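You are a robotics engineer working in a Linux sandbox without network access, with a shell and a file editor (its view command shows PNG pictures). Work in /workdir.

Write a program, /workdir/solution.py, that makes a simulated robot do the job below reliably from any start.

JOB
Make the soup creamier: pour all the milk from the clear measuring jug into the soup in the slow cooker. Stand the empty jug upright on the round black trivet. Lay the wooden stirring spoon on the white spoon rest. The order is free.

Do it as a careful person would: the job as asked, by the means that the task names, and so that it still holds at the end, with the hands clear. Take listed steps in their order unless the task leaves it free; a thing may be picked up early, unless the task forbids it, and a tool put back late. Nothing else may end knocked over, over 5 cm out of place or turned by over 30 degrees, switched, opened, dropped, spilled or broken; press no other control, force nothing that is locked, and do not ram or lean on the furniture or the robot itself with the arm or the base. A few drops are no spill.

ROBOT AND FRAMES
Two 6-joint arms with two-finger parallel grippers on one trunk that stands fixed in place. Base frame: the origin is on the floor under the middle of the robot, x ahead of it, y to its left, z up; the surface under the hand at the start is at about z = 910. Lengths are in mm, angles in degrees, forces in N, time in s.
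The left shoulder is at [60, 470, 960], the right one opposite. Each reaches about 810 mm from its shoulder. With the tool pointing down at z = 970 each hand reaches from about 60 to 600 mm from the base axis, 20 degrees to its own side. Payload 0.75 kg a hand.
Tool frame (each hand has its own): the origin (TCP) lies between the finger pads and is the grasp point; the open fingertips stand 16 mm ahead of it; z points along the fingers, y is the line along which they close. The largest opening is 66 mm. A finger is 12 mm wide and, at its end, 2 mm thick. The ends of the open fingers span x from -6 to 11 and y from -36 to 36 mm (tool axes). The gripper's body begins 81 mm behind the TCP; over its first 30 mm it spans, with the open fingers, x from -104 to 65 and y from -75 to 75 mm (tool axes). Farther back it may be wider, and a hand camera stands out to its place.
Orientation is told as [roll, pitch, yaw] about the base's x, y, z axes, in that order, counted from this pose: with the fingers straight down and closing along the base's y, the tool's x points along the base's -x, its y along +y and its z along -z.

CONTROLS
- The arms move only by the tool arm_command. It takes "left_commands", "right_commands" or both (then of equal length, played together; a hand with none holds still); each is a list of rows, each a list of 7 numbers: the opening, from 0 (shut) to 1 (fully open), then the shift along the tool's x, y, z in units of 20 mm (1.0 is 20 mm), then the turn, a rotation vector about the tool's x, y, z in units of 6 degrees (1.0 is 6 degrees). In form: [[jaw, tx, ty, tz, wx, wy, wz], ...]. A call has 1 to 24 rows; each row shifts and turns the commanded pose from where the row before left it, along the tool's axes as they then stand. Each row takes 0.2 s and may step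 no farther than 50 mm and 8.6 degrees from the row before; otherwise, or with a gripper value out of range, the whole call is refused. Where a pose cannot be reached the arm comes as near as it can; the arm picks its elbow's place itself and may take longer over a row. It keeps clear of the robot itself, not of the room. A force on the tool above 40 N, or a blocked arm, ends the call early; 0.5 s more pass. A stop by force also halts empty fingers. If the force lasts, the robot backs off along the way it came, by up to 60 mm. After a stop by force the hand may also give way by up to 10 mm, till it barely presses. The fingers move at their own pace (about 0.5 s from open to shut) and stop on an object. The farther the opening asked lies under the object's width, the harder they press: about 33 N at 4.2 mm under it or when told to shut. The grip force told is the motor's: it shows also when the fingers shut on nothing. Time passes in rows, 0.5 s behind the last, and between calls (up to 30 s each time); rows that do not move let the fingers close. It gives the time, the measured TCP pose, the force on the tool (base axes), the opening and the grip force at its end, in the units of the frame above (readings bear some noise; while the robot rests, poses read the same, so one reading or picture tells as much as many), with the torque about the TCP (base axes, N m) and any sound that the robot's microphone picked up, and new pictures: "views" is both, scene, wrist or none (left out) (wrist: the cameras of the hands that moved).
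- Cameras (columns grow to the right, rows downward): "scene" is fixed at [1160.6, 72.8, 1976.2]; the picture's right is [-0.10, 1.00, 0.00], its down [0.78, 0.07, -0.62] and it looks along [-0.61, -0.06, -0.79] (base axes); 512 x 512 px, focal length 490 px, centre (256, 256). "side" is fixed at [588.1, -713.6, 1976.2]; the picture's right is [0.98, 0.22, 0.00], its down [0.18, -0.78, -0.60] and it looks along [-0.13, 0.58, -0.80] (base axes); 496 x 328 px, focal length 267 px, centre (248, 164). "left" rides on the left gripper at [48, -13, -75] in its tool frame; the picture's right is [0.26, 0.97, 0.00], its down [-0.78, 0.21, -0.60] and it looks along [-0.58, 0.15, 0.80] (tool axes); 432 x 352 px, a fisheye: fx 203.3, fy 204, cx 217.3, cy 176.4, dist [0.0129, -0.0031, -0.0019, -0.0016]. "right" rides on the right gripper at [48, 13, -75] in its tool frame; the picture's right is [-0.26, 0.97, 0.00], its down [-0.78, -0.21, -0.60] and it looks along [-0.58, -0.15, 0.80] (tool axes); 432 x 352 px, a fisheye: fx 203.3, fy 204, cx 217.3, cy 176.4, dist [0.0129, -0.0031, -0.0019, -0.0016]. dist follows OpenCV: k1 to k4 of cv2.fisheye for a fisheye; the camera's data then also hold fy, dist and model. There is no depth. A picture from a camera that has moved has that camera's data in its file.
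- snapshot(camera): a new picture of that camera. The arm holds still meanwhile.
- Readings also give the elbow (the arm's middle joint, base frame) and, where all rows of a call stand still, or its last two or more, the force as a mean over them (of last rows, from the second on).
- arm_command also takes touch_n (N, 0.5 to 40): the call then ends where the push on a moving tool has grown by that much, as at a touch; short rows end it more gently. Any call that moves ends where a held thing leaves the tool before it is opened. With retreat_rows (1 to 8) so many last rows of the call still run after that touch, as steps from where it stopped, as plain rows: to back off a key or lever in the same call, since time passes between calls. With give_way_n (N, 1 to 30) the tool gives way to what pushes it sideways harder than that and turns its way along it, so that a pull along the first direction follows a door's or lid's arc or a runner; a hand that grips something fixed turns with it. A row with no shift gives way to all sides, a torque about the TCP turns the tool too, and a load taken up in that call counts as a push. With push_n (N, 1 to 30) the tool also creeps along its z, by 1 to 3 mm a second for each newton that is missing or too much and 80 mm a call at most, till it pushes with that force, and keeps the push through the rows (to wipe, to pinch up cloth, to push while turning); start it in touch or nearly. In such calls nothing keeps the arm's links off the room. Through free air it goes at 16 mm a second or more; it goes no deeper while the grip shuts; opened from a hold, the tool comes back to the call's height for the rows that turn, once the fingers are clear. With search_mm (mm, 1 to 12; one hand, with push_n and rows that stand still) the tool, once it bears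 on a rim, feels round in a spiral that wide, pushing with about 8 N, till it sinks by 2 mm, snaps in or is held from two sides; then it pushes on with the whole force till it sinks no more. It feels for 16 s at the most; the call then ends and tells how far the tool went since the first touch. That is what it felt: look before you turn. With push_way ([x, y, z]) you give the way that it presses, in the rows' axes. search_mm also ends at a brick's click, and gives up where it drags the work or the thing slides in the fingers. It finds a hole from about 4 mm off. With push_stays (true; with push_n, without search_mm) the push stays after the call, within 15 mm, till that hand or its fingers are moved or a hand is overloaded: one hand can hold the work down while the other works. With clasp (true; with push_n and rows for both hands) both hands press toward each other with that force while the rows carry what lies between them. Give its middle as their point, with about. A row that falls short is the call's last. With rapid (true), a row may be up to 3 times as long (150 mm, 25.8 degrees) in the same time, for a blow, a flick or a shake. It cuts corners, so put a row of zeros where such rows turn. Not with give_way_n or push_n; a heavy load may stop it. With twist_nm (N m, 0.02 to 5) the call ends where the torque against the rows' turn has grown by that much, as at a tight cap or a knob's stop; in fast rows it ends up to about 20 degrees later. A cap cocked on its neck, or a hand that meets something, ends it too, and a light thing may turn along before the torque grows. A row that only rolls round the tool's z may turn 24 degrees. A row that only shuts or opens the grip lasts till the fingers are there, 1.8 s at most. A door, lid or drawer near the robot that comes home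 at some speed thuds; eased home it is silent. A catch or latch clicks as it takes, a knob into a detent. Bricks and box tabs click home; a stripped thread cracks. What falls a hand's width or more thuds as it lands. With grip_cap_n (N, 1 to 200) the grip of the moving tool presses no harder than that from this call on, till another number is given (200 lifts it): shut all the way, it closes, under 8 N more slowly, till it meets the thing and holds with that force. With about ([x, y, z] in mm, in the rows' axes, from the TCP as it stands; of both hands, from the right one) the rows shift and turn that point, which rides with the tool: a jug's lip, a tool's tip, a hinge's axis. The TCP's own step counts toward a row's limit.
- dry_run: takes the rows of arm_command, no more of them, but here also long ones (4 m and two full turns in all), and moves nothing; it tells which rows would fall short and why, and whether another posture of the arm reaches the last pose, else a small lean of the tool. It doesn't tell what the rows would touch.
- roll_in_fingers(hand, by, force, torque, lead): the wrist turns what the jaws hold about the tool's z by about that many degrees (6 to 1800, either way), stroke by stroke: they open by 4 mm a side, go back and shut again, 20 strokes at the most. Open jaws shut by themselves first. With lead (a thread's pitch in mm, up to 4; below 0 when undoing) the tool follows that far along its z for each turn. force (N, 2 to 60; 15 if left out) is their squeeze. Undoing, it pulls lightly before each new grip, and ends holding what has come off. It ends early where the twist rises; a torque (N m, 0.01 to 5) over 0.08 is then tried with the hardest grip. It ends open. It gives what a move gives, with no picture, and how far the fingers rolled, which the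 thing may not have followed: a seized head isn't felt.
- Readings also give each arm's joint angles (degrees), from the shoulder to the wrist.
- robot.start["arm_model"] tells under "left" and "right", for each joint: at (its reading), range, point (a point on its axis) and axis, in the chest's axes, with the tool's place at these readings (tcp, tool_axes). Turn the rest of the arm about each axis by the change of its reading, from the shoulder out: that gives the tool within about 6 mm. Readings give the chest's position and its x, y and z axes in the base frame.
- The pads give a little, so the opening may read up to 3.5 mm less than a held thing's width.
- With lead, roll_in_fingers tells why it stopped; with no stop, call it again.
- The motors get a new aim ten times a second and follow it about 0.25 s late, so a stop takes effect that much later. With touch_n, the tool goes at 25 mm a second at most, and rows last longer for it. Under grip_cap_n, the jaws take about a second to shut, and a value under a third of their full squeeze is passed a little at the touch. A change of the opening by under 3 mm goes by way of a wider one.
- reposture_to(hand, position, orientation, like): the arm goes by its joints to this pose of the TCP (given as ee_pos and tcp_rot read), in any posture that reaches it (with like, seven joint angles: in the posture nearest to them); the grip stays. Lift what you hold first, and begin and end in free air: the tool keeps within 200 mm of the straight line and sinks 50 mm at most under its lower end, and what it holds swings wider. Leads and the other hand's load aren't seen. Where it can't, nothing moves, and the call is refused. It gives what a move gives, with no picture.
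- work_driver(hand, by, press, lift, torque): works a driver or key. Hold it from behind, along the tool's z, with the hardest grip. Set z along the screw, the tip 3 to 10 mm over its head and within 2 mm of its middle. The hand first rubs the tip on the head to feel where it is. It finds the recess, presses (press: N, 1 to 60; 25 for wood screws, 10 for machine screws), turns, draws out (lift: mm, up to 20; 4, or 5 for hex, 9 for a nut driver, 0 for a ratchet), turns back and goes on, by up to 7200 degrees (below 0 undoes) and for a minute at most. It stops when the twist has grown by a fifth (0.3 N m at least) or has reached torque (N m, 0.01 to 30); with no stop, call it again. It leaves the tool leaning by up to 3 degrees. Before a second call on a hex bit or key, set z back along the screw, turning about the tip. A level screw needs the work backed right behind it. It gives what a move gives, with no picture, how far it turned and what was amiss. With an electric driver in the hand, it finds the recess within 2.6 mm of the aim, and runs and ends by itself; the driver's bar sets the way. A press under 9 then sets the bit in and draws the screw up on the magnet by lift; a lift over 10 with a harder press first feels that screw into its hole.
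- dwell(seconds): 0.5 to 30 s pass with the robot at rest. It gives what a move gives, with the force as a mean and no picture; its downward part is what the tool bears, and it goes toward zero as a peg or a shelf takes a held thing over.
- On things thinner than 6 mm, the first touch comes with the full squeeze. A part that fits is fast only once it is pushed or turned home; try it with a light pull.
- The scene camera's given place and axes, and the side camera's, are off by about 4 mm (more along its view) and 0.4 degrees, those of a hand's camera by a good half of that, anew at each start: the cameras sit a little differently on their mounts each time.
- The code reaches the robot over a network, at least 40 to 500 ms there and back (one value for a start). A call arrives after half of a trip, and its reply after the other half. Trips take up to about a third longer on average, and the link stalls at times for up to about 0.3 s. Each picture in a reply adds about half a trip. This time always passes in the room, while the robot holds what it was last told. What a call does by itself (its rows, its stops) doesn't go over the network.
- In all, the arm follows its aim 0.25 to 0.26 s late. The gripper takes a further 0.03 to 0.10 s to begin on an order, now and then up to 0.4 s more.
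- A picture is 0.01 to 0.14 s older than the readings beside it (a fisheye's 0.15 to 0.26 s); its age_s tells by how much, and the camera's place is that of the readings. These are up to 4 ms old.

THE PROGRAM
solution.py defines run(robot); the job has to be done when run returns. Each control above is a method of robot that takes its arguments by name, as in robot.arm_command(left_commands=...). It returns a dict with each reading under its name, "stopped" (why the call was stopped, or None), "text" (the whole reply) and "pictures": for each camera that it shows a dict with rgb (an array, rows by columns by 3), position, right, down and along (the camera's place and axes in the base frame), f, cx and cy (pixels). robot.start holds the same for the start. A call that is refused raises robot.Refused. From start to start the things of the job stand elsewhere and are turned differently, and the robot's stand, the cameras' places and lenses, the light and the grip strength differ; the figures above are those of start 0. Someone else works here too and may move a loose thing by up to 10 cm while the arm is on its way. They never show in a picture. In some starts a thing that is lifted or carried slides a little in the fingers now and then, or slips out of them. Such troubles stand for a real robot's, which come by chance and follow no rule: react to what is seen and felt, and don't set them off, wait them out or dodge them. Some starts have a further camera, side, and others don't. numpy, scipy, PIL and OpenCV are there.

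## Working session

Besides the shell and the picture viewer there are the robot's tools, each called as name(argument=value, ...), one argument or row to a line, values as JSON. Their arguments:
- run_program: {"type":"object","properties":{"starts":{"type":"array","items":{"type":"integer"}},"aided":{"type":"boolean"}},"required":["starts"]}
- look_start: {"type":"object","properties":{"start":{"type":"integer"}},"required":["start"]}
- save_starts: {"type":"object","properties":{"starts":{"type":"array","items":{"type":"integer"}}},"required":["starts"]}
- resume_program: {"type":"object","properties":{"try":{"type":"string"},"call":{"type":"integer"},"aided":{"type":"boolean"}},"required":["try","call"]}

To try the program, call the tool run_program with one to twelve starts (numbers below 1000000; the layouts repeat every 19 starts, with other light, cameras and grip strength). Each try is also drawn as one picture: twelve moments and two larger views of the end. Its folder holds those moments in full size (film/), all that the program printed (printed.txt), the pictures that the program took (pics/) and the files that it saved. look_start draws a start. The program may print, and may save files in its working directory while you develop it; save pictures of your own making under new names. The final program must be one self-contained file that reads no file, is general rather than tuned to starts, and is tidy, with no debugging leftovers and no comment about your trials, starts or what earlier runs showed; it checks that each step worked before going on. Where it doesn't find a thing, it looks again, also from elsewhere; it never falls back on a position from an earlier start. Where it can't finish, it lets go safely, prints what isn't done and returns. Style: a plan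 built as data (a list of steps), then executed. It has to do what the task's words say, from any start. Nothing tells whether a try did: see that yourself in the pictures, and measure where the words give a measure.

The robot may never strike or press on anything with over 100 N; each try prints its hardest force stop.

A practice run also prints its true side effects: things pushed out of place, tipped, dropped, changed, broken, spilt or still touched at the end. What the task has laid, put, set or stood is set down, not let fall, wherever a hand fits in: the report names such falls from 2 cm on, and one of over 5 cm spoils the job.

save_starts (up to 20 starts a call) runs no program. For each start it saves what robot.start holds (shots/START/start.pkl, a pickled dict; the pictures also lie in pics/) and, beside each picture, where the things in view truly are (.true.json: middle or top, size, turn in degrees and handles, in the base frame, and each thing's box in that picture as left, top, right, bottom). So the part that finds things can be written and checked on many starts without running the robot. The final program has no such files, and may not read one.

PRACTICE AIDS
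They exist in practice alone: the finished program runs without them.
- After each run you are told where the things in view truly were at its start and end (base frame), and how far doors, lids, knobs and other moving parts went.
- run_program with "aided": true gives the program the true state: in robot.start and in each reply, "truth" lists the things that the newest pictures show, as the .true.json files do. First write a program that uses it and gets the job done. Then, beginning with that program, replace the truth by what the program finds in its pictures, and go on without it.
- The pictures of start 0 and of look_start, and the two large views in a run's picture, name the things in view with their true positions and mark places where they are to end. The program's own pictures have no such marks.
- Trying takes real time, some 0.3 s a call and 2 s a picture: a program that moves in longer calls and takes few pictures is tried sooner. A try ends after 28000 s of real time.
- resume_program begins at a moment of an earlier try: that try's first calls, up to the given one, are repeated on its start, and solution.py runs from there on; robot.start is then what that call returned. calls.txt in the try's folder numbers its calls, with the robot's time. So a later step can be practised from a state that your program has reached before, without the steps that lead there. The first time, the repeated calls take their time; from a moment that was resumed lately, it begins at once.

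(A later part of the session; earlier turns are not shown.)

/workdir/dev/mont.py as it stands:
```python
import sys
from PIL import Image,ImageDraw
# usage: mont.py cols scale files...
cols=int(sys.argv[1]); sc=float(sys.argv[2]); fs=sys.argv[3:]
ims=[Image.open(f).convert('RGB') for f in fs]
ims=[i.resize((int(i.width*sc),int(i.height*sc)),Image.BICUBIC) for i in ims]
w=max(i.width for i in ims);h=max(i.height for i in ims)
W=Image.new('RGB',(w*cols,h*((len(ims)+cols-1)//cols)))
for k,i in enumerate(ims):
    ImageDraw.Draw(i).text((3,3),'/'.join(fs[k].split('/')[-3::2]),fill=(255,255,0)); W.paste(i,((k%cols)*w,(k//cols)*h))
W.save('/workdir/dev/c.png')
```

```bash
cd /workdir; head -120 runs/009_start5/printed.txt | cut -c1-215
```

```text
== find_rest
   #1 scene search spoon rest [ 495.2 -414.8  911.5  -95.8   -0.1    0. ] merit 0.96 fit 0.96 shown 1.00 col 0.96 true [ 488. -404.  925.] yaw -95.0 tilt 7 z [904.0, 945.0]
   #2 side search spoon rest [ 492.6 -417.5  911.7  -94.8   -0.2   -0. ] merit 0.89 fit 0.89 shown 1.00 col 0.99 true [ 488. -404.  925.] yaw -95.0 tilt 7 z [904.0, 945.0]
   right move t 5 [ 406.5 -415.7 1145.9] err [-3.2 -0.9 -0.6] F [-11.5, -3.3, -9.0] w 65.8 q [ 11. -12.  89.  -4.  84.  11.]   
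   #3 right spot spoon rest [ 497.9 -418.   909.5  -93.9   -1.    -4.8] merit 0.94 fit 0.94 shown 1.00 col 0.97 true [ 488. -404.  925.] yaw -95.0 tilt 7 z [904.0, 945.0]
== pick_up_spoon
   #4 scene search wooden spoon [ 335.1 -416.1  913.5   79.8   -0.2    0.2] merit 0.84 fit 0.84 shown 1.00 col 0.95 true [ 329. -405.  917.] yaw 80.0 tilt 1 z [910.0, 923.0]
   #5 side search wooden spoon [ 332.6 -424.8  910.3   80.4    0.1   -0. ] merit 0.93 fit 0.93 shown 1.00 col 0.97 true [ 329. -405.  917.] yaw 80.0 tilt 1 z [910.0, 923.0]
   right move t 11 [ 250.  -424.3 1146.3] err [2.9 0.5 1.1] F [9.5, 1.9, 8.6] w 65.8 q [ 21. -40. 110.  -7.  92.  19.]   
   #6 right spot wooden spoon [ 337.4 -417.4  919.3   81.2    2.3   -5.4] merit 0.96 fit 0.96 shown 1.00 col 0.77 true [ 329. -405.  917.] yaw 80.0 tilt 1 z [910.0, 923.0]
   right move t 16 [ 344.9 -348.1 1065.9] err [-3.4 -0.8  0.6] F [-11.9, -4.4, -8.0] w 46.1 q [ 23.  -9.  99.  -0.  90. 122.]   
   #7 right track wooden spoon [ 335.6 -404.2  917.2   79.8    2.2    0.3] merit 0.97 fit 0.97 shown 0.93 col 0.90 true [ 329. -405.  917.] yaw 80.0 tilt 1 z [910.0, 923.0]
   right move t 20 [ 343.7 -369.6  971. ] err [1.4 1.1 1.5] F [6.0, 4.6, 5.3] w 46.1 q [ 18.  -8. 117.   2.  71. 118.]   
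   #8 right track wooden spoon [ 330.7 -406.   914.4   80.3    1.     1.1] merit 0.96 fit 0.96 shown 0.83 col 0.89 true [ 329. -405.  917.] yaw 80.0 tilt 1 z [910.0, 923.0]
   lower to 931.9
   right lower t 28 [ 337.2 -371.3  953.8] err [1.3 0.4 5.6] F [0.7, 1.3, 6.6] w 46.1 q [ 19.  -8. 120.   1.  69. 118.]   
   right lower t 28 [ 337.2 -371.3  950. ] err [1.3 0.4 5.8] F [1.0, 1.2, 7.4] w 46.1 q [ 19.  -8. 120.   1.  68. 118.]   
   right lower t 29 [ 337.5 -371.1  945.6] err [1.6 0.6 5.4] F [0.9, 1.3, 6.9] w 46.1 q [ 19.  -7. 121.   1.  67. 118.]   
   right lower t 30 [ 337.5 -371.2  941.1] err [1.6 0.5 4.9] F [0.7, 1.8, 6.0] w 46.1 q [ 19.  -7. 121.   1.  66. 118.]   
   right lower t 31 [ 337.6 -371.2  937.5] err [1.7 0.5 5.3] F [-0.1, 1.3, 6.7] w 46.1 q [ 19.  -6. 122.   1.  65. 118.]   
   right lower t 31 [ 337.6 -371.4  934.2] err [1.7 0.3 6. ] F [1.4, 1.9, 7.6] w 46.1 q [ 19.  -6. 122.   1.  65. 118.]   
   right lower t 32 [ 337.8 -371.1  931.9] err [1.9 0.6 6. ] F [0.2, 1.9, 7.8] w 46.1 q [ 19.  -6. 122.   1.  64. 118.]   
   #9 right track wooden spoon [ 329.4 -404.6  913.7   80.6    0.8    1.1] merit 0.94 fit 0.94 shown 0.80 col 0.88 true [ 329. -405.  917.] yaw 80.0 tilt 1 z [910.0, 923.0]
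   right move t 39 [ 335.7 -371.4 1036.9] err [-0.2  0.3 -9. ] F [1.6, 0.7, -9.5] w 18.8 q [ 19. -10. 106.   2.  87. 118.]  true [ 329. -401. 1029.] yaw 81.0 tilt 27 z [1008.0, 1049.0] 
== lay_spoon
   #10 scene search spoon rest [ 495.  -414.8  911.2  -95.8   -0.1    0. ] merit 0.96 fit 0.96 shown 1.00 col 0.95 true [ 488. -404.  925.] yaw -95.0 tilt 7 z [904.0, 945.0]
   #11 side search spoon rest [ 492.6 -416.7  912.   -94.8   -0.2   -0. ] merit 0.91 fit 0.91 shown 1.00 col 0.99 true [ 488. -404.  925.] yaw -95.0 tilt 7 z [904.0, 945.0]
   right move t 48 [ 387.1 -434.1 1049.1] err [-3.9  0.2  1.2] F [-13.3, -0.1, -7.3] w 18.8 q [  7.  -5.  98.  -1.  87. -77.]  true [ 390. -404. 1041.] yaw -96.0 tilt 37 z [1010.0, 1072.0] 
   #12 right track wooden spoon [ 388.4 -409.  1038.9  -95.3   -0.2   -0.1] merit 0.53 fit 0.73 shown 0.44 col 0.79 true [ 390. -404. 1041.] yaw -95.0 tilt 36 z [1010.0, 1072.0]
   #12 right spot spoon rest [ 495.6 -419.1  910.5  -92.8   -0.5   -4.6] merit 0.63 fit 0.89 shown 0.42 col 0.99 true [ 488. -404.  925.] yaw -95.0 tilt 7 z [904.0, 945.0]
   right move t 53 [ 495.8 -414.8  975.3] err [ 0.6 -2.2  5.8] F [2.8, -0.2, 6.9] w 18.8 q [  7.  14.  88.   1.  73. -80.]  true [ 498. -386.  969.] yaw -93.0 tilt 32 z [932.0, 1006.0] 
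   #13 right track wooden spoon [ 499.9 -367.7  954.1  -92.4    3.2   -3.6] merit 0.60 fit 0.75 shown 0.48 col 0.70 true [ 498. -383.  962.] yaw -93.0 tilt 32 z [924.0, 1000.0]
   #13 right track spoon rest [ 498.7 -412.3  918.4  -97.1   -1.7   -4.7] merit 0.34 fit 0.68 shown 0.30 col 0.65 true [ 488. -404.  925.] yaw -95.0 tilt 7 z [904.0, 945.0]
   #14 right track wooden spoon [ 500.2 -399.7  947.5  -96.6    3.2   -4.6] merit 0.59 fit 0.78 shown 0.46 col 0.79 true [ 498. -397.  960.] yaw -98.0 tilt 30 z [927.0, 993.0]
   #14 right track spoon rest [ 492.5 -416.7  908.4  -94.1   -0.7   -4.9] merit 0.42 fit 0.97 shown 0.26 col 0.80 true [ 488. -404.  925.] yaw -95.0 tilt 7 z [904.0, 945.0]
   lower to 945.5
   right lower t 62 [ 486.7 -409.5  965.4] err [  0.5  -0.9 -10.1] F [18.4, 2.4, 2.2] w 18.8 q [  9.  12.  94.  -2.  68. -75.]  true [ 490. -381.  956.] yaw -95.0 tilt 30 z [927.0, 985.0] 
   right lower t 62 [ 486.9 -409.1  962.3] err [ 0.7 -0.5 -9.2] F [17.3, 2.1, 1.5] w 18.8 q [  9.  12.  94.  -2.  67. -75.]  true [ 490. -381.  953.] yaw -95.0 tilt 29 z [924.0, 983.0] 
   right lower t 63 [ 486.8 -409.   959.7] err [ 0.6 -0.4 -7.8] F [16.2, 3.3, 2.2] w 18.8 q [  9.  12.  95.  -2.  66. -75.]  true [ 490. -381.  951.] yaw -95.0 tilt 29 z [921.0, 980.0] 
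   right lower t 64 [ 487.1 -409.2  957.7] err [ 0.9 -0.6 -5.8] F [13.3, 2.3, 2.6] w 18.8 q [  9.  12.  95.  -2.  66. -75.]  true [ 491. -381.  949.] yaw -95.0 tilt 29 z [919.0, 978.0] 
   right lower t 65 [ 487.2 -409.5  955.4] err [ 1.  -0.9 -4.1] F [13.5, 2.1, 3.1] w 18.8 q [  9.  12.  96.  -2.  65. -75.]  true [ 491. -382.  946.] yaw -95.0 tilt 29 z [917.0, 975.0] 
   right lower t 65 [ 487.6 -409.6  953.8] err [ 1.4 -1.  -1.7] F [11.1, 1.6, 4.2] w 18.8 q [  9.  12.  96.  -2.  64. -75.]  true [ 491. -382.  945.] yaw -95.0 tilt 28 z [916.0, 974.0] 
   right lower t 66 [ 486.9 -409.5  950.2] err [ 0.7 -0.9 -1.3] F [9.7, 1.6, 5.0] w 18.7 q [  9.  12.  97.  -2.  64. -75.]  true [ 491. -382.  939.] yaw -95.0 tilt 30 z [916.0, 963.0] 
   right lower t 67 [ 487.9 -409.3  949.5] err [ 1.7 -0.7  2. ] F [8.1, 1.6, 6.5] w 18.7 q [  9.  12.  97.  -2.  63. -75.]  true [ 491. -382.  938.] yaw -95.0 tilt 30 z [914.0, 963.0] 
   right lower t 68 [ 488.4 -408.7  947.8] err [ 2.2 -0.1  4.3] F [8.5, 1.2, 8.1] w 18.7 q [  9.  12.  97.  -2.  62. -75.]  true [ 492. -381.  935.] yaw -95.0 tilt 30 z [903.0, 967.0] 
   right lower t 68 [ 487.5 -408.8  947.7] err [ 1.3 -0.2 -1.4] F [-3.5, -1.0, -0.6] w 18.7 q [  9.  12.  97.  -2.  63. -75.]  true [ 491. -381.  935.] yaw -95.0 tilt 30 z [903.0, 967.0] 
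   right move t 73 [ 487.5 -408.7 1054.3] err [  1.3  -0.1 -14.8] F [-1.2, 0.0, -8.9] w 28.7 q [  9.  10.  79.  -2.  85. -76.]   
== check_spoon
   right move t 77 [ 415.6 -418.5 1140.2] err [ 5.5  0.6 -5.3] F [16.1, 1.2, 9.0] w 65.7 q [ 10. -11.  89.  -4.  84.  10.]   
   #15 right spot wooden spoon [ 494.3 -382.5  936.   -98.    -6.3    4. ] merit 0.97 fit 0.97 shown 1.00 col 0.90 true [ 489. -381.  931.] yaw -95.0 tilt 4 z [919.0, 944.0]
   #15 right track spoon rest [ 484.7 -421.   930.8  -96.7    1.7   -0.6] merit 0.92 fit 0.92 shown 0.63 col 0.82 true [ 490. -405.  925.] yaw -97.0 tilt 8 z [904.0, 946.0]
== park
== find_crock
   #16 scene search slow cooker [605.6 190.6 916.4  76.    0.2   0.2] merit 0.86 fit 0.86 shown 1.00 col 1.00 true [ 600.  200. 1055.] yaw 76.0 tilt 0 z [984.0, 1127.0]
   #17 side search slow cooker [604.5 195.1 918.8  76.3  -0.3  -0.1] merit 0.88 fit 0.88 shown 1.00 col 1.00 true [ 600.  200. 1055.] yaw 76.0 tilt 0 z [984.0, 1127.0]
== pick_up_jug
   #18 scene search measuring jug [338.7  78.2 911.  -86.5  -0.6  -0.1] merit 0.85 fit 0.85 shown 0.86 col 1.00 true [336.3  88.  983. ] yaw -87.0 tilt 1 z [910.0, 1057.0]
   #19 side search measuring jug [340.9  79.7 912.  -89.8  -0.3  -0.3] merit 0.77 fit 0.77 shown 1.00 col 1.00 true [336.3  88.  983. ] yaw -87.0 tilt 1 z [910.0, 1057.0]
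   left move t 88 [ 170.1   78.6 1177.1] err [-1.5  0.4 -5.6] F [1.5, 18.8, -12.9] w 66.2 q [ 93.   9.  65. -42. 104.  81.]   
   #20 left spot measuring jug [351.4  82.5 922.2 -86.2  -2.8  -1.8] merit 0.86 fit 0.86 shown 0.99 col 1.00 true [336.3  88.  983. ] yaw -87.0 tilt 1 z [910.0, 1057.0]
   left move t 92 [ 248.3  -19.  1122.6] err [-3.6  0.8 -5.7] F [-3.7, 28.9, -13.2] w 66.2 q [ 85.  33.  40. -46. 101.  76.]   
   #21 left track measuring jug [343.6  81.6 916.4 -86.1  -2.6  -2.3] merit 0.87 fit 0.87 shown 0.96 col 1.00 true [336.3  88.  983. ] yaw -87.0 tilt 1 z [910.0, 1057.0]
   left move t 100 [ 253.9  -14.9 1040.9] err [ 0.2 -0.6 -1.1] F [1.1, -3.5, 4.5] w 66.2 q [ 90.  33.  76. -76.  89. 111.]   
   #22 left track measuring jug [341.6  74.2 918.6 -89.5  -3.2  -2.8] merit 0.82 fit 0.82 shown 0.84 col 1.00 true [336.3  88.  983. ] yaw -87.0 tilt 1 z [910.0, 1057.0]
   #23 left track measuring jug [341.   74.3 916.8 -89.   -3.2  -2.6] merit 0.79 fit 0.79 shown 0.71 col 1.00 true [336.3  88.  983. ] yaw -87.0 tilt 1 z [910.0, 1057.0]
   #24 left track measuring jug [341.9  76.1 914.7 -89.   -3.1  -2.8] merit 0.59 fit 0.79 shown 0.45 col 1.00 true [336.3  88.  983. ] yaw -87.0 tilt 1 z [910.0, 1057.0]
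   left move t 117 [ 342.7  -19.  1034.6] err [ -0.8  -5.  -36.4] F [1.8, 0.2, -13.2] w 6.0 q [ 80.  34.  75. -80.  77. 108.]  true [336.3  83.  996. ] yaw -87.0 tilt 3 z [919.0, 1073.0] 
   left move t 121 [ 303.    31.4 1268. ] err [  0.7 -19.6 -28.1] F [1.2, -0.8, -11.9] w 4.7 q [ 84.  20.  53. -76.  89.  72.]  true [ 291.  131. 1233.] yaw -90.0 tilt 11 z [1150.0, 1316.0] 
== pour_milk
   left move t 127 [ 352.6  172.9 1272.4] err [-0.5 -3.4 -8.6] F [-12.1, 4.0, -15.0] w 3.9 q [ 28. -19.  96.  55.  49. -55.]  true [ 433.   231.2 1250. ] yaw -158.0 tilt 10 z [1165.0, 1334.0] 
   #25 scene search slow cooker [605.6 190.7 916.1  76.    0.2   0.2] merit 0.86 fit 0.86 shown 1.00 col 1.00 true [ 600.  200. 1055.] yaw 76.0 tilt 0 z [984.0, 1127.0]
   #26 side search slow cooker [605.1 194.5 916.8  77.1  -0.3   0. ] merit 0.79 fit 0.79 shown 1.00 col 0.96 true [ 600.  200. 1055.] yaw 76.0 tilt 0 z [984.0, 1127.0]
   left move t 136 [ 492.8  115.7 1346.9] err [  1.9  -5.8 -10.6] F [-20.4, 10.1, -20.2] w 3.9 q [27. 12. 50. 49. 51. 18.]  true [ 504.9  157.8 1269. ] yaw -141.0 tilt 61 z [1153.0, 1385.0] 
   left move t 142 [ 559.4  139.  1333.2] err [  5.5  -8.7 -11.2] F [13.2, -3.3, 9.1] w 2.8 q [27. 13. 56. 40. 30. 47.]   
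pour milk: the measuring jug slipped out of the left hand
== draw_back
   left move t 146 [ 503.7  201.1 1330.7] err [ 12.6 -11.  -16.1] F [17.3, -8.3, 8.7] w 35.7 q [22. -4. 78. 53. 30. 34.]   
   SOUND heard: thud
   left move t 150 [ 307.5  467.2 1156.7] err [ 7.6 -2.9 -1.4] F [14.0, 1.9, 9.6] w 66.1 q [  0. -18.  90.   0. 109.   0.]   
== find_crock
   #27 scene search slow cooker [605.6 190.5 916.3  76.    0.2   0.2] merit 0.86 fit 0.86 shown 1.00 col 1.00 true [ 600.  200. 1055.] yaw 76.0 tilt 0 z [984.0, 1127.0]
   #28 side search slow cooker [604.7 194.9 918.3  76.5  -0.3  -0.1] merit 0.88 fit 0.88 shown 1.00 col 1.00 true [ 600.  200. 1055.] yaw 76.0 tilt 0 z [984.0, 1127.0]
== pick_up_jug
   #29 scene search measuring jug [ 622.1 -100.1  911.2   56.2    0.1    0.2] merit 0.47 fit 0.47 shown 1.00 col 1.00 true [415. 336. 967.] yaw -86.0 tilt 86 z [886.0, 1048.0]
   #30 side search measuring jug [386.1 -88.9 909.5  64.9   0.    0. ] merit 0.54 fit 0.54 shown 1.00 col 0.99 true [415. 336. 967.] yaw -86.0 tilt 86 z [886.0, 1048.0]
   left move t 157 [ 183.8   80.6 1189.2] err [-0.4 -1.9 -4.7] F [1.3, 19.0, -14.1] w 66.1 q [ 91.   9.  62. -42. 105.  77.]   
   #31 left spot measuring jug [377.9  15.9 938.   25.5   6.4   0. ] merit 0.42 fit 0.42 shown 0.94 col 1.00 true [415. 336. 967.] yaw -86.0 tilt 86 z [886.0, 1048.0]
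   #32 left spot measuring jug [366.2  11.6 922.9  19.4   2.7   0.7] merit 0.42 fit 0.42 shown 0.96 col 1.00 true [415. 336. 967.] yaw -86.0 tilt 86 z [886.0, 1048.0]
   #33 left search measuring jug [414.5  21.3 910.7  22.7  -0.2   1.1] merit 0.47 fit 0.47 shown 0.71 col 1.00 true [415. 336. 967.] yaw -86.0 tilt 86 z [886.0, 1048.0]
   #34 left search measuring jug [464.5  -4.7 911.7  38.2   3.6   2.3] merit 0.47 fit 0.47 shown 0.81 col 1.00 true [415. 336. 967.] yaw -86.0 tilt 86 z [886.0, 1048.0]
   left move t 172 [ 214.7  342.2 1196.7] err [-0.3 -7.8  0.9] F [0.7, -8.2, 12.4] w 66.1 q [ 67. -36. 100. -28. 103.  57.]   
   #35 left search measuring jug [ 393.5  333.1  907.6 -144.9   -3.6    7.2] merit 0.39 fit 0.39 shown 1.00 col 1.00 true [415. 336. 967.] yaw -86.0 tilt 86 z [886.0, 1048.0]
   left move t 176 [ 135.    96.9 1192.5] err [-0.  -3.1 -3.3] F [1.5, 18.0, -15.7] w 66.1 q [ 94.   8.  60. -33. 112.  80.]   
   #36 left search measuring jug [400.8  19.3 910.2  17.1   2.2  -0.7] merit 0.43 fit 0.43 shown 0.83 col 1.00 true [415. 336. 967.] yaw -86.0 tilt 86 z [886.0, 1048.0]
pick up jug: the measuring jug is not to be found
== draw_back
   left move t 183 [  90.7  153.2 1245. ] err [  7.6 -31.5 -28.7] F [0.3, -1.9, -7.2] w 66.1 q [102.   4.  54. -37. 126.  80.]   
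   left move t 186 [ 307.8  447.6 1141.5] err [  7.9 -22.5 -16.6] F [-10.7, -0.6, -11.5] w 66.1 q [  6. -18.  93.  -0. 106.   5.]   
== find_crock
   #37 scene search slow cooker [605.6 190.6 916.3  75.9   0.2   0.2] merit 0.85 fit 0.85 shown 1.00 col 1.00 true [ 600.  200. 1055.] yaw 76.0 tilt 0 z [984.0, 1127.0]
   #38 side search slow cooker [604.7 194.9 918.3  76.4  -0.3  -0.1] merit 0.88 fit 0.88 shown 1.00 col 1.00 true [ 600.  200. 1055.] yaw 76.0 tilt 0 z [984.0, 1127.0]
== pick_up_jug
   #39 scene search measuring jug [625.6 -94.4 914.8  73.4  -0.1   0.3] merit 0.48 fit 0.48 shown 1.00 col 1.00 true [415. 336. 967.] yaw -86.0 tilt 86 z [886.0, 1048.0]
   #40 side search measuring jug [386.  -89.  909.4  64.9   0.    0. ] merit 0.54 fit 0.54 shown 1.00 col 0.99 true [415. 336. 967.] yaw -86.0 tilt 86 z [886.0, 1048.0]
   left move t 195 [ 194.4   61.3 1171.7] err [ 10.2 -21.2 -22.2] F [-0.2, 19.1, -13.5] w 66.1 q [ 89.  12.  61. -41. 102.  78.]   
   #41 left spot measuring jug [368.1  11.5 919.6  26.1   5.5  -0.7] merit 0.39 fit 0.39 shown 0.95 col 1.00 true [415. 336. 967.] yaw -86.0 tilt 86 z [886.0, 1048.0]
   #42 left spot measuring jug [368.   11.7 919.4  26.6   5.9  -0.2] merit 0.39 fit 0.39 shown 0.96 col 1.00 true [415. 336. 967.] yaw -86.0 tilt 86 z [886.0, 1048.0]
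   #43 left search measuring jug [456.1  -2.8 918.9  37.8   0.8   5.4] merit 0.48 fit 0.48 shown 0.75 col 1.00 true [415. 336. 967.] yaw -86.0 tilt 86 z [886.0, 1048.0]
   #44 left search measuring jug [567.1   9.3 910.9  41.6   2.9   0.4] merit 0.43 fit 0.43 shown 0.97 col 0.95 true [415. 336. 967.] yaw -86.0 tilt 86 z [886.0, 1048.0]
   left move t 212 [ 226.6  322.4 1178. ] err [ 11.6 -27.6 -17.8] F [1.8, -9.5, 11.0] w 66.1 q [ 66. -33. 102. -28.  98.  58.]   
   #45 left search measuring jug [647.7 373.1 908.6   3.4   0.1  -2.5] merit 0.40 fit 0.40 shown 1.00 col 0.99 true [415. 336. 967.] yaw -86.0 tilt 86 z [886.0, 1048.0]
   left move t 217 [ 145.1   77.6 1175.6] err [ 10.1 -22.4 -20.2] F [1.6, 18.9, -15.0] w 66.1 q [ 92.  11.  59. -32. 109.  80.]   
   #46 left search measuring jug [589.  114.6 918.2 -33.   -3.9  -2.8] merit 0.47 fit 0.47 shown 1.00 col 0.69 true [415. 336. 967.] yaw -86.0 tilt 86 z [886.0, 1048.0]
pick up jug: the measuring jug is not to be found
== draw_back
   left move t 224 [  90.6  150.7 1243.4] err [0. 0. 0.] F [1.0, -0.6, -11.5] w 66.1 q [102.   4.  54. -37. 126.  80.]   
draw back: the left arm did not get there: out of reach
== find_crock
   #47 scene search slow cooker [605.6 190.6 916.4  75.9   0.2   0.2] merit 0.84 fit 0.84 shown 1.00 col 1.00 true [ 600.  200. 1055.] yaw 76.0 tilt 0 z [984.0, 1127.0]
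   #48 side search slow cooker [604.7 194.9 918.3  76.4  -0.3  -0.1] merit 0.88 fit 0.88 shown 1.00 col 1.00 true [ 600.  200. 1055.] yaw 76.0 tilt 0 z [984.0, 1127.0]
```

```bash
cd /workdir; grep -v "lower t" runs/009_start7/printed.txt | awk 'NR<48 || /pick_up_jug/{f=f||/pick_up_jug/; print; next} f{print} !f && /^[a-z].*:/{print}' | cut -c1-215 | head -100; ls runs/009_start5/pics/*_left.png | head -8;  ls runs/009_start7/pics/*_left.png
```

```text
== find_rest
   #1 scene search spoon rest [ 518.4 -302.4  908.8  -76.6   -0.2   -0.1] merit 0.88 fit 0.88 shown 1.00 col 0.98 true [ 522. -301.  925.] yaw -77.0 tilt 7 z [904.0, 945.0]
   #2 side search spoon rest [ 523.7 -304.2  909.3  -78.2    0.    -0. ] merit 0.95 fit 0.95 shown 1.00 col 0.98 true [ 522. -301.  925.] yaw -77.0 tilt 7 z [904.0, 945.0]
   right move t 7 [ 434.6 -306.9 1142.8] err [-3.6 -2.7 -1.4] F [-10.2, -6.1, -7.7] w 66.0 q [28. -0. 77. -9. 87. 27.]   
   #3 right spot spoon rest [ 518.4 -306.2  912.2  -74.4    1.5   -1. ] merit 0.92 fit 0.92 shown 1.00 col 0.96 true [ 522. -301.  925.] yaw -77.0 tilt 7 z [904.0, 945.0]
== pick_up_spoon
   #4 scene search wooden spoon [ 394.1 -348.6  911.2   90.1    0.1    0. ] merit 0.81 fit 0.81 shown 1.00 col 0.73 true [ 399. -350.  917.] yaw 90.0 tilt 3 z [909.0, 925.0]
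   #5 side search wooden spoon [ 397.6 -353.4  912.9   90.6   -0.1    0.2] merit 0.86 fit 0.86 shown 1.00 col 0.98 true [ 399. -350.  917.] yaw 90.0 tilt 3 z [909.0, 925.0]
   right move t 15 [ 315.5 -351.3 1146. ] err [ 3.4  2.1 -1.8] F [8.8, 3.2, 6.9] w 66.0 q [ 32. -24.  99. -10.  88.  31.]   
   #6 right spot wooden spoon [ 395.  -359.2  917.7   92.1    3.8    1.2] merit 0.93 fit 0.93 shown 1.00 col 0.89 true [ 399. -350.  917.] yaw 90.0 tilt 3 z [909.0, 925.0]
   right move t 22 [ 389.4 -288.8 1063.1] err [-2.9 -0.6 -0.6] F [-11.6, -5.8, -6.2] w 46.2 q [ 29.   3.  85.  -0.  92. 116.]   
   #7 right track wooden spoon [ 399.  -358.4  916.9   90.2    2.     0.8] merit 0.88 fit 0.88 shown 0.97 col 0.92 true [ 399. -350.  917.] yaw 90.0 tilt 3 z [909.0, 925.0]
   right move t 27 [ 399.3 -323.5  972.9] err [-0.3  0.7  3.8] F [0.6, 0.9, 6.7] w 46.2 q [ 22.   4. 102.   2.  74. 112.]   
   #8 right track wooden spoon [ 399.4 -355.9  919.5   89.8    1.6    0. ] merit 0.96 fit 0.96 shown 0.81 col 0.90 true [ 399. -350.  917.] yaw 90.0 tilt 3 z [909.0, 925.0]
   #9 right track wooden spoon [ 399.5 -355.2  919.9   89.8    1.6   -0.8] merit 0.96 fit 0.96 shown 0.81 col 0.90 true [ 399. -350.  917.] yaw 90.0 tilt 3 z [909.0, 925.0]
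pick up spoon: the fingers missed the wooden spoon
== draw_back
   right move t 48 [ 400.3 -321.3 1039.6] err [  0.2   1.5 -11.8] F [1.6, 1.5, -6.9] w 35.9 q [ 23.   3.  90.   2.  88. 113.]   
   right move t 52 [ 303.6 -467.6 1151.6] err [ 2.7  2.3 -6.8] F [1.1, 0.9, -7.4] w 65.9 q [  0. -18.  91.   0. 108.   0.]   
== find_rest
   #10 scene search spoon rest [ 518.4 -302.4  908.7  -76.6   -0.2   -0.1] merit 0.89 fit 0.89 shown 1.00 col 0.98 true [ 522. -301.  925.] yaw -77.0 tilt 7 z [904.0, 945.0]
   #11 side search spoon rest [ 523.6 -304.4  909.1  -78.2    0.    -0. ] merit 0.95 fit 0.95 shown 1.00 col 0.98 true [ 522. -301.  925.] yaw -77.0 tilt 7 z [904.0, 945.0]
   right move t 58 [ 435.2 -306.1 1142.5] err [-2.9 -1.7 -1.5] F [-8.6, -6.1, -7.6] w 65.9 q [28. -0. 76. -9. 87. 27.]   
   #12 right spot spoon rest [ 518.6 -305.9  912.1  -74.4    1.6   -1.2] merit 0.92 fit 0.92 shown 1.00 col 0.96 true [ 522. -301.  925.] yaw -77.0 tilt 7 z [904.0, 945.0]
== pick_up_spoon
   #13 scene search wooden spoon [ 394.2 -348.6  911.3   90.1    0.1    0. ] merit 0.78 fit 0.78 shown 1.00 col 0.73 true [ 399. -350.  917.] yaw 90.0 tilt 3 z [909.0, 925.0]
   #14 side search wooden spoon [ 397.5 -353.6  912.7   90.6   -0.1    0.2] merit 0.87 fit 0.87 shown 1.00 col 0.98 true [ 399. -350.  917.] yaw 90.0 tilt 3 z [909.0, 925.0]
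   right move t 67 [ 315.8 -350.3 1145. ] err [ 3.8  3.3 -2.6] F [9.5, 5.0, 6.9] w 65.9 q [ 33. -24.  99. -11.  88.  31.]   
   #15 right spot wooden spoon [ 394.9 -358.8  917.8   92.1    3.6    1.5] merit 0.92 fit 0.92 shown 1.00 col 0.89 true [ 399. -350.  917.] yaw 90.0 tilt 3 z [909.0, 925.0]
   right move t 73 [ 388.8 -288.4 1062.4] err [-3.6 -0.6 -1.4] F [-11.4, -6.1, -5.6] w 46.2 q [ 29.   3.  85.  -0.  92. 116.]   
   #16 right track wooden spoon [ 398.9 -358.2  917.1   90.2    1.9    0.6] merit 0.86 fit 0.86 shown 0.99 col 0.93 true [ 399. -350.  917.] yaw 90.0 tilt 3 z [909.0, 925.0]
   right move t 78 [ 399.7 -323.7  972.4] err [0.3 0.3 3.1] F [1.5, 1.8, 5.9] w 46.2 q [ 22.   4. 102.   2.  73. 112.]   
   #17 right track wooden spoon [ 399.5 -355.8  919.6   89.9    1.7   -0.5] merit 0.95 fit 0.95 shown 0.81 col 0.90 true [ 399. -350.  917.] yaw 90.0 tilt 3 z [909.0, 925.0]
   #18 right track wooden spoon [ 399.6 -356.   919.1   89.9    1.2   -0.4] merit 0.93 fit 0.93 shown 0.81 col 0.88 true [ 399. -350.  917.] yaw 90.0 tilt 3 z [909.0, 925.0]
pick up spoon: the fingers missed the wooden spoon
== draw_back
   right move t 101 [ 398.1 -321.3 1012.3] err [ -0.1   0.8 -12.7] F [1.2, 1.7, -7.4] w 36.0 q [ 23.   3.  95.   1.  83. 113.]   
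   right move t 105 [ 303.5 -469.  1151.5] err [ 2.6  0.9 -6.9] F [0.2, 0.8, -7.6] w 66.1 q [  0. -18.  91.   0. 108.   0.]   
== find_rest
   #19 scene search spoon rest [ 518.4 -302.4  908.7  -76.6   -0.2   -0.1] merit 0.88 fit 0.88 shown 1.00 col 0.98 true [ 522. -301.  925.] yaw -77.0 tilt 7 z [904.0, 945.0]
   #20 side search spoon rest [ 523.7 -304.2  909.3  -78.2    0.    -0. ] merit 0.95 fit 0.95 shown 1.00 col 0.98 true [ 522. -301.  925.] yaw -77.0 tilt 7 z [904.0, 945.0]
   right move t 111 [ 435.2 -306.2 1141.5] err [-3.  -2.  -2.7] F [-10.2, -6.3, -7.3] w 66.1 q [28. -0. 77. -9. 86. 27.]   
   #21 right spot spoon rest [ 518.8 -306.   912.   -74.4    1.6   -1.2] merit 0.92 fit 0.92 shown 1.00 col 0.96 true [ 522. -301.  925.] yaw -77.0 tilt 7 z [904.0, 945.0]
== pick_up_spoon
   #22 scene search wooden spoon [ 394.2 -348.6  911.2   90.1    0.1    0. ] merit 0.77 fit 0.77 shown 1.00 col 0.73 true [ 399. -350.  917.] yaw 90.0 tilt 3 z [909.0, 925.0]
   #23 side search wooden spoon [ 397.7 -353.3  912.9   90.6   -0.1    0.2] merit 0.87 fit 0.87 shown 1.00 col 0.98 true [ 399. -350.  917.] yaw 90.0 tilt 3 z [909.0, 925.0]
   right move t 120 [ 316.  -350.3 1146.3] err [ 3.8  3.  -1.6] F [9.3, 4.2, 6.4] w 66.1 q [ 33. -24.  99. -11.  88.  31.]   
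pick up spoon: the fingers missed the wooden spoon
pick up spoon: the fingers missed the wooden spoon
pick up spoon: the fingers missed the wooden spoon
== pick_up_jug
   #48 scene search measuring jug [376.2 148.5 913.8  89.5  -0.2  -0. ] merit 0.81 fit 0.81 shown 1.00 col 1.00 true [380. 151. 983.] yaw 90.0 tilt 1 z [909.0, 1056.0]
   #49 side search measuring jug [376.8 148.6 910.9  89.3  -0.3  -0.1] merit 0.87 fit 0.87 shown 0.70 col 0.99 true [380. 151. 983.] yaw 90.0 tilt 1 z [909.0, 1056.0]
   left move t 283 [ 208.2  149.7 1179.7] err [-1.5  1.1 -2.8] F [0.8, 12.4, -11.0] w 66.0 q [ 86.  -6.  82. -40.  98.  78.]   
   #50 left spot measuring jug [362.8 160.4 898.9  88.    1.7   2.9] merit 0.82 fit 0.82 shown 1.00 col 1.00 true [380. 151. 983.] yaw 90.0 tilt 1 z [909.0, 1056.0]
   left move t 289 [ 257.7  255.7 1101.5] err [-2.4 -3.8 -3.5] F [0.0, -11.5, 5.4] w 66.0 q [ 75. -26. 119. -44.  77.  79.]   
   #51 left track measuring jug [366.1 160.1 895.4  98.    1.2   2.7] merit 0.83 fit 0.83 shown 0.87 col 1.00 true [380. 151. 983.] yaw 90.0 tilt 1 z [909.0, 1056.0]
   left move t 294 [ 268.6  239.4 1027.4] err [0.5 0.3 0.9] F [2.7, 0.4, 4.0] w 66.0 q [ 86.  -8. 134. -73.  83. 124.]   
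   #52 left track measuring jug [379.4 167.3 898.1  90.4   2.7   1.9] merit 0.75 fit 0.75 shown 0.63 col 1.00 true [380. 151. 983.] yaw 90.0 tilt 1 z [909.0, 1056.0]
   #53 left track measuring jug [385.4 163.9 900.4  94.8   2.1   1.8] merit 0.62 fit 0.78 shown 0.48 col 1.00 true [380. 151. 983.] yaw 90.0 tilt 1 z [909.0, 1056.0]
   #54 left track measuring jug [386.1 160.7 900.3  95.5   1.8   1.2] merit 0.44 fit 0.82 shown 0.32 col 0.98 true [381. 150. 983.] yaw 90.0 tilt 1 z [909.0, 1056.0]
   left move t 315 [ 386.4  253.2 1026.9] err [ -0.4   0.6 -16.1] F [-0.4, -2.2, -13.7] w 8.5 q [ 60.  -5. 132. -89.  60. 116.]  true [384.2 151.  998. ] yaw 91.0 tilt 6 z [916.0, 1080.0] 
   left move t 319 [ 379.8  252.4 1288.2] err [-2.7 -0.5 -5.8] F [-3.2, 10.3, -14.1] w 8.4 q [ 62. -15.  89. -68.  74.  65.]  true [ 388.7  154.1 1262. ] yaw 97.0 tilt 8 z [1174.0, 1349.0] 
== pour_milk
   left move t 324 [ 489.   441.1 1273.8] err [-2.6 -0.3 -7.2] F [-11.6, 2.5, -10.6] w 6.4 q [ 22. -16.  94. -58.  51.  57.]  true [ 515.8  344.8 1248. ] yaw 110.0 tilt 7 z [1164.0, 1331.0] 
   #55 scene search slow cooker [645.  242.7 914.8  75.9   0.2   0.1] merit 0.87 fit 0.87 shown 1.00 col 0.98 true [ 650.  250. 1055.] yaw 76.0 tilt 0 z [984.0, 1127.0]
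   #56 side search slow cooker [656.9 246.2 922.8  76.    0.2   0.4] merit 0.88 fit 0.88 shown 1.00 col 0.99 true [ 650.  250. 1055.] yaw 76.0 tilt 0 z [984.0, 1127.0]
   left move t 334 [ 614.   380.6 1349.4] err [ 0.9 -1.8 -8.1] F [-19.5, 6.9, -18.6] w 6.2 q [ 21.  13.  49. -49.  51. -19.]  true [ 607.5  345.  1271. ] yaw 92.0 tilt 63 z [1160.0, 1383.0] 
   left move t 346 [ 632.2  252.8 1330.2] err [ 14.8  -4.6 -25.5] F [23.5, -10.1, 12.0] w 6.1 q [  21.   13.   60.   -4.   16. -101.]  true [ 655.8  300.2 1263. ] yaw -119.0 tilt 106 z [1156.0, 1370.0] 
   left move t 351 [ 631.   252.6 1330.9] err [ 13.6  -4.8 -24.8] F [17.8, -7.9, 8.1] w 6.1 q [  21.   13.   60.   -4.   16. -101.]  true [ 654.8  300.2 1264. ] yaw -119.0 tilt 106 z [1157.0, 1370.0] 
   left move t 360 [ 517.5  432.5 1268.6] err [  7.   -1.8 -12.4] F [14.5, -5.4, 7.4] w 5.2 q [ 21. -10.  88. -57.  51.  57.]  true [ 543.   334.9 1243. ] yaw 111.0 tilt 4 z [1164.0, 1323.0] 
== stand_jug
   #57 scene search trivet [416.8 -80.6 913.1  -2.    0.2   0.2] merit 0.96 fit 0.96 shown 1.00 col 0.98 true [420. -80. 920.] yaw 90.0 tilt 0 z [911.0, 929.0]
   #58 side search trivet [422.  -81.6 909.2   0.6   0.   -0.2] merit 0.88 fit 0.88 shown 1.00 col 0.96 true [420. -80. 920.] yaw 90.0 tilt 0 z [911.0, 929.0]
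   right move t 366 [ 328.4 -269.1 1225.9] err [-1.5 -2.1 -2.4] F [-7.8, -4.4, -10.1] w 66.3 q [ 22. -20.  87.  26.  83. -39.]   
   #59 right spot trivet [418.3 -87.2 913.4  -1.4   1.2   0.7] merit 0.97 fit 0.97 shown 1.00 col 0.96 true [420. -80. 920.] yaw 90.0 tilt 0 z [911.0, 929.0]
   left move t 377 [ 465.5   -5.4 1072.7] err [ 0.  -1.4 -0.3] F [-0.7, -2.0, 4.6] w 4.8 q [ 59.  22.  86. -90.  31.  99.]  true [ 400.4  -92.4 1043. ] yaw 62.0 tilt 2 z [967.0, 1119.0] 
   #60 right track measuring jug (empty) [398.6 -94.2 971.7  61.6   1.8   0.2] merit 0.63 fit 0.63 shown 0.99 col 1.00 true [ 400.2  -92.2 1042. ] yaw 61.0 tilt 2 z [966.0, 1118.0]
   #60 right spot trivet [417.8 -87.6 915.4  -0.7   0.9   1.1] merit 0.92 fit 0.92 shown 1.00 col 0.97 true [420. -80. 920.] yaw 90.0 tilt 0 z [911.0, 929.0]
   #61 right track measuring jug (empty) [413.9 -88.1 968.9  60.3   0.3   1.7] merit 0.60 fit 0.60 shown 1.00 col 1.00 true [ 417.2  -84.2 1043. ] yaw 61.0 tilt 3 z [966.0, 1119.0]
   #61 right spot trivet [417.9 -86.4 915.2  -0.8  -1.1  -0.1] merit 0.93 fit 0.93 shown 1.00 col 0.97 true [420. -80. 920.] yaw 90.0 tilt 0 z [911.0, 929.0]
   left move t 415 [ 446.6   22.6 1009.3] err [  2.4  -2.8 -20.2] F [10.8, -14.6, -4.5] w 38.8 q [  59.   21.  100. -110.   33.  123.]   
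   left move t 422 [ 296.9  466.9 1158.2] err [-3.9 -3.   0. ] F [-7.5, -0.7, -11.3] w 65.9 q [  1. -20.  92.   0. 109.   1.]   
== check_jug
   #62 right spot trivet [418.6 -88.  913.6  -0.8   1.5   0.4] merit 0.91 fit 0.91 shown 1.00 col 0.98 true [420. -81. 920.] yaw 90.0 tilt 0 z [910.0, 930.0]
   #62 right search measuring jug (empty) [413.8 -89.7 930.   61.4   0.2  -0. ] merit 0.70 fit 0.70 shown 1.00 col 1.00 true [ 415.2  -85.2 1001. ] yaw 61.0 tilt 0 z [928.0, 1075.0]
   #62 right search measuring jug [ 403.3 -105.2  923.  -149.3   -6.1    3.8] merit 0.52 fit 0.52 shown 1.00 col 1.00 true [ 415.2  -85.2 1001. ] yaw 61.0 tilt 0 z [928.0, 1075.0]
== park
   right move t 430 [ 301.4 -467.2 1161.8] err [0.5 2.7 3.4] F [0.8, 0.7, 4.2] w 66.3 q [  1. -20.  90.   0. 109.  -0.]   
NOT DONE: lay the spoon on the spoon rest.
Done: pour the milk into the soup and stand the jug on the trivet.
runs/009_start5/pics/000_left.png
runs/009_start5/pics/090_left.png
runs/009_start5/pics/098_left.png
runs/009_start5/pics/102_left.png
runs/009_start5/pics/109_left.png
runs/009_start5/pics/118_left.png
runs/009_start5/pics/143_left.png
runs/009_start5/pics/147_left.png
runs/009_start7/pics/000_left.png
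runs/009_start7/pics/209_left.png
runs/009_start7/pics/213_left.png
runs/009_start7/pics/217_left.png
runs/009_start7/pics/221_left.png
runs/009_start7/pics/227_left.png
```

```bash
cd /workdir; A=$(ls runs/009_start5/pics/*_left.png | sed -n 3,6p); B=$(ls runs/009_start7/pics/*_left.png | sed -n 3,6p); C=$(ls runs/009_start5/pics/*_right.png | sed -n 6,9p); D=$(ls runs/009_start7/pics/*_right.png | sed -n 5,8p); python3 dev/mont.py 4 1 $A $B $C $D
```

```text
(no output)
```

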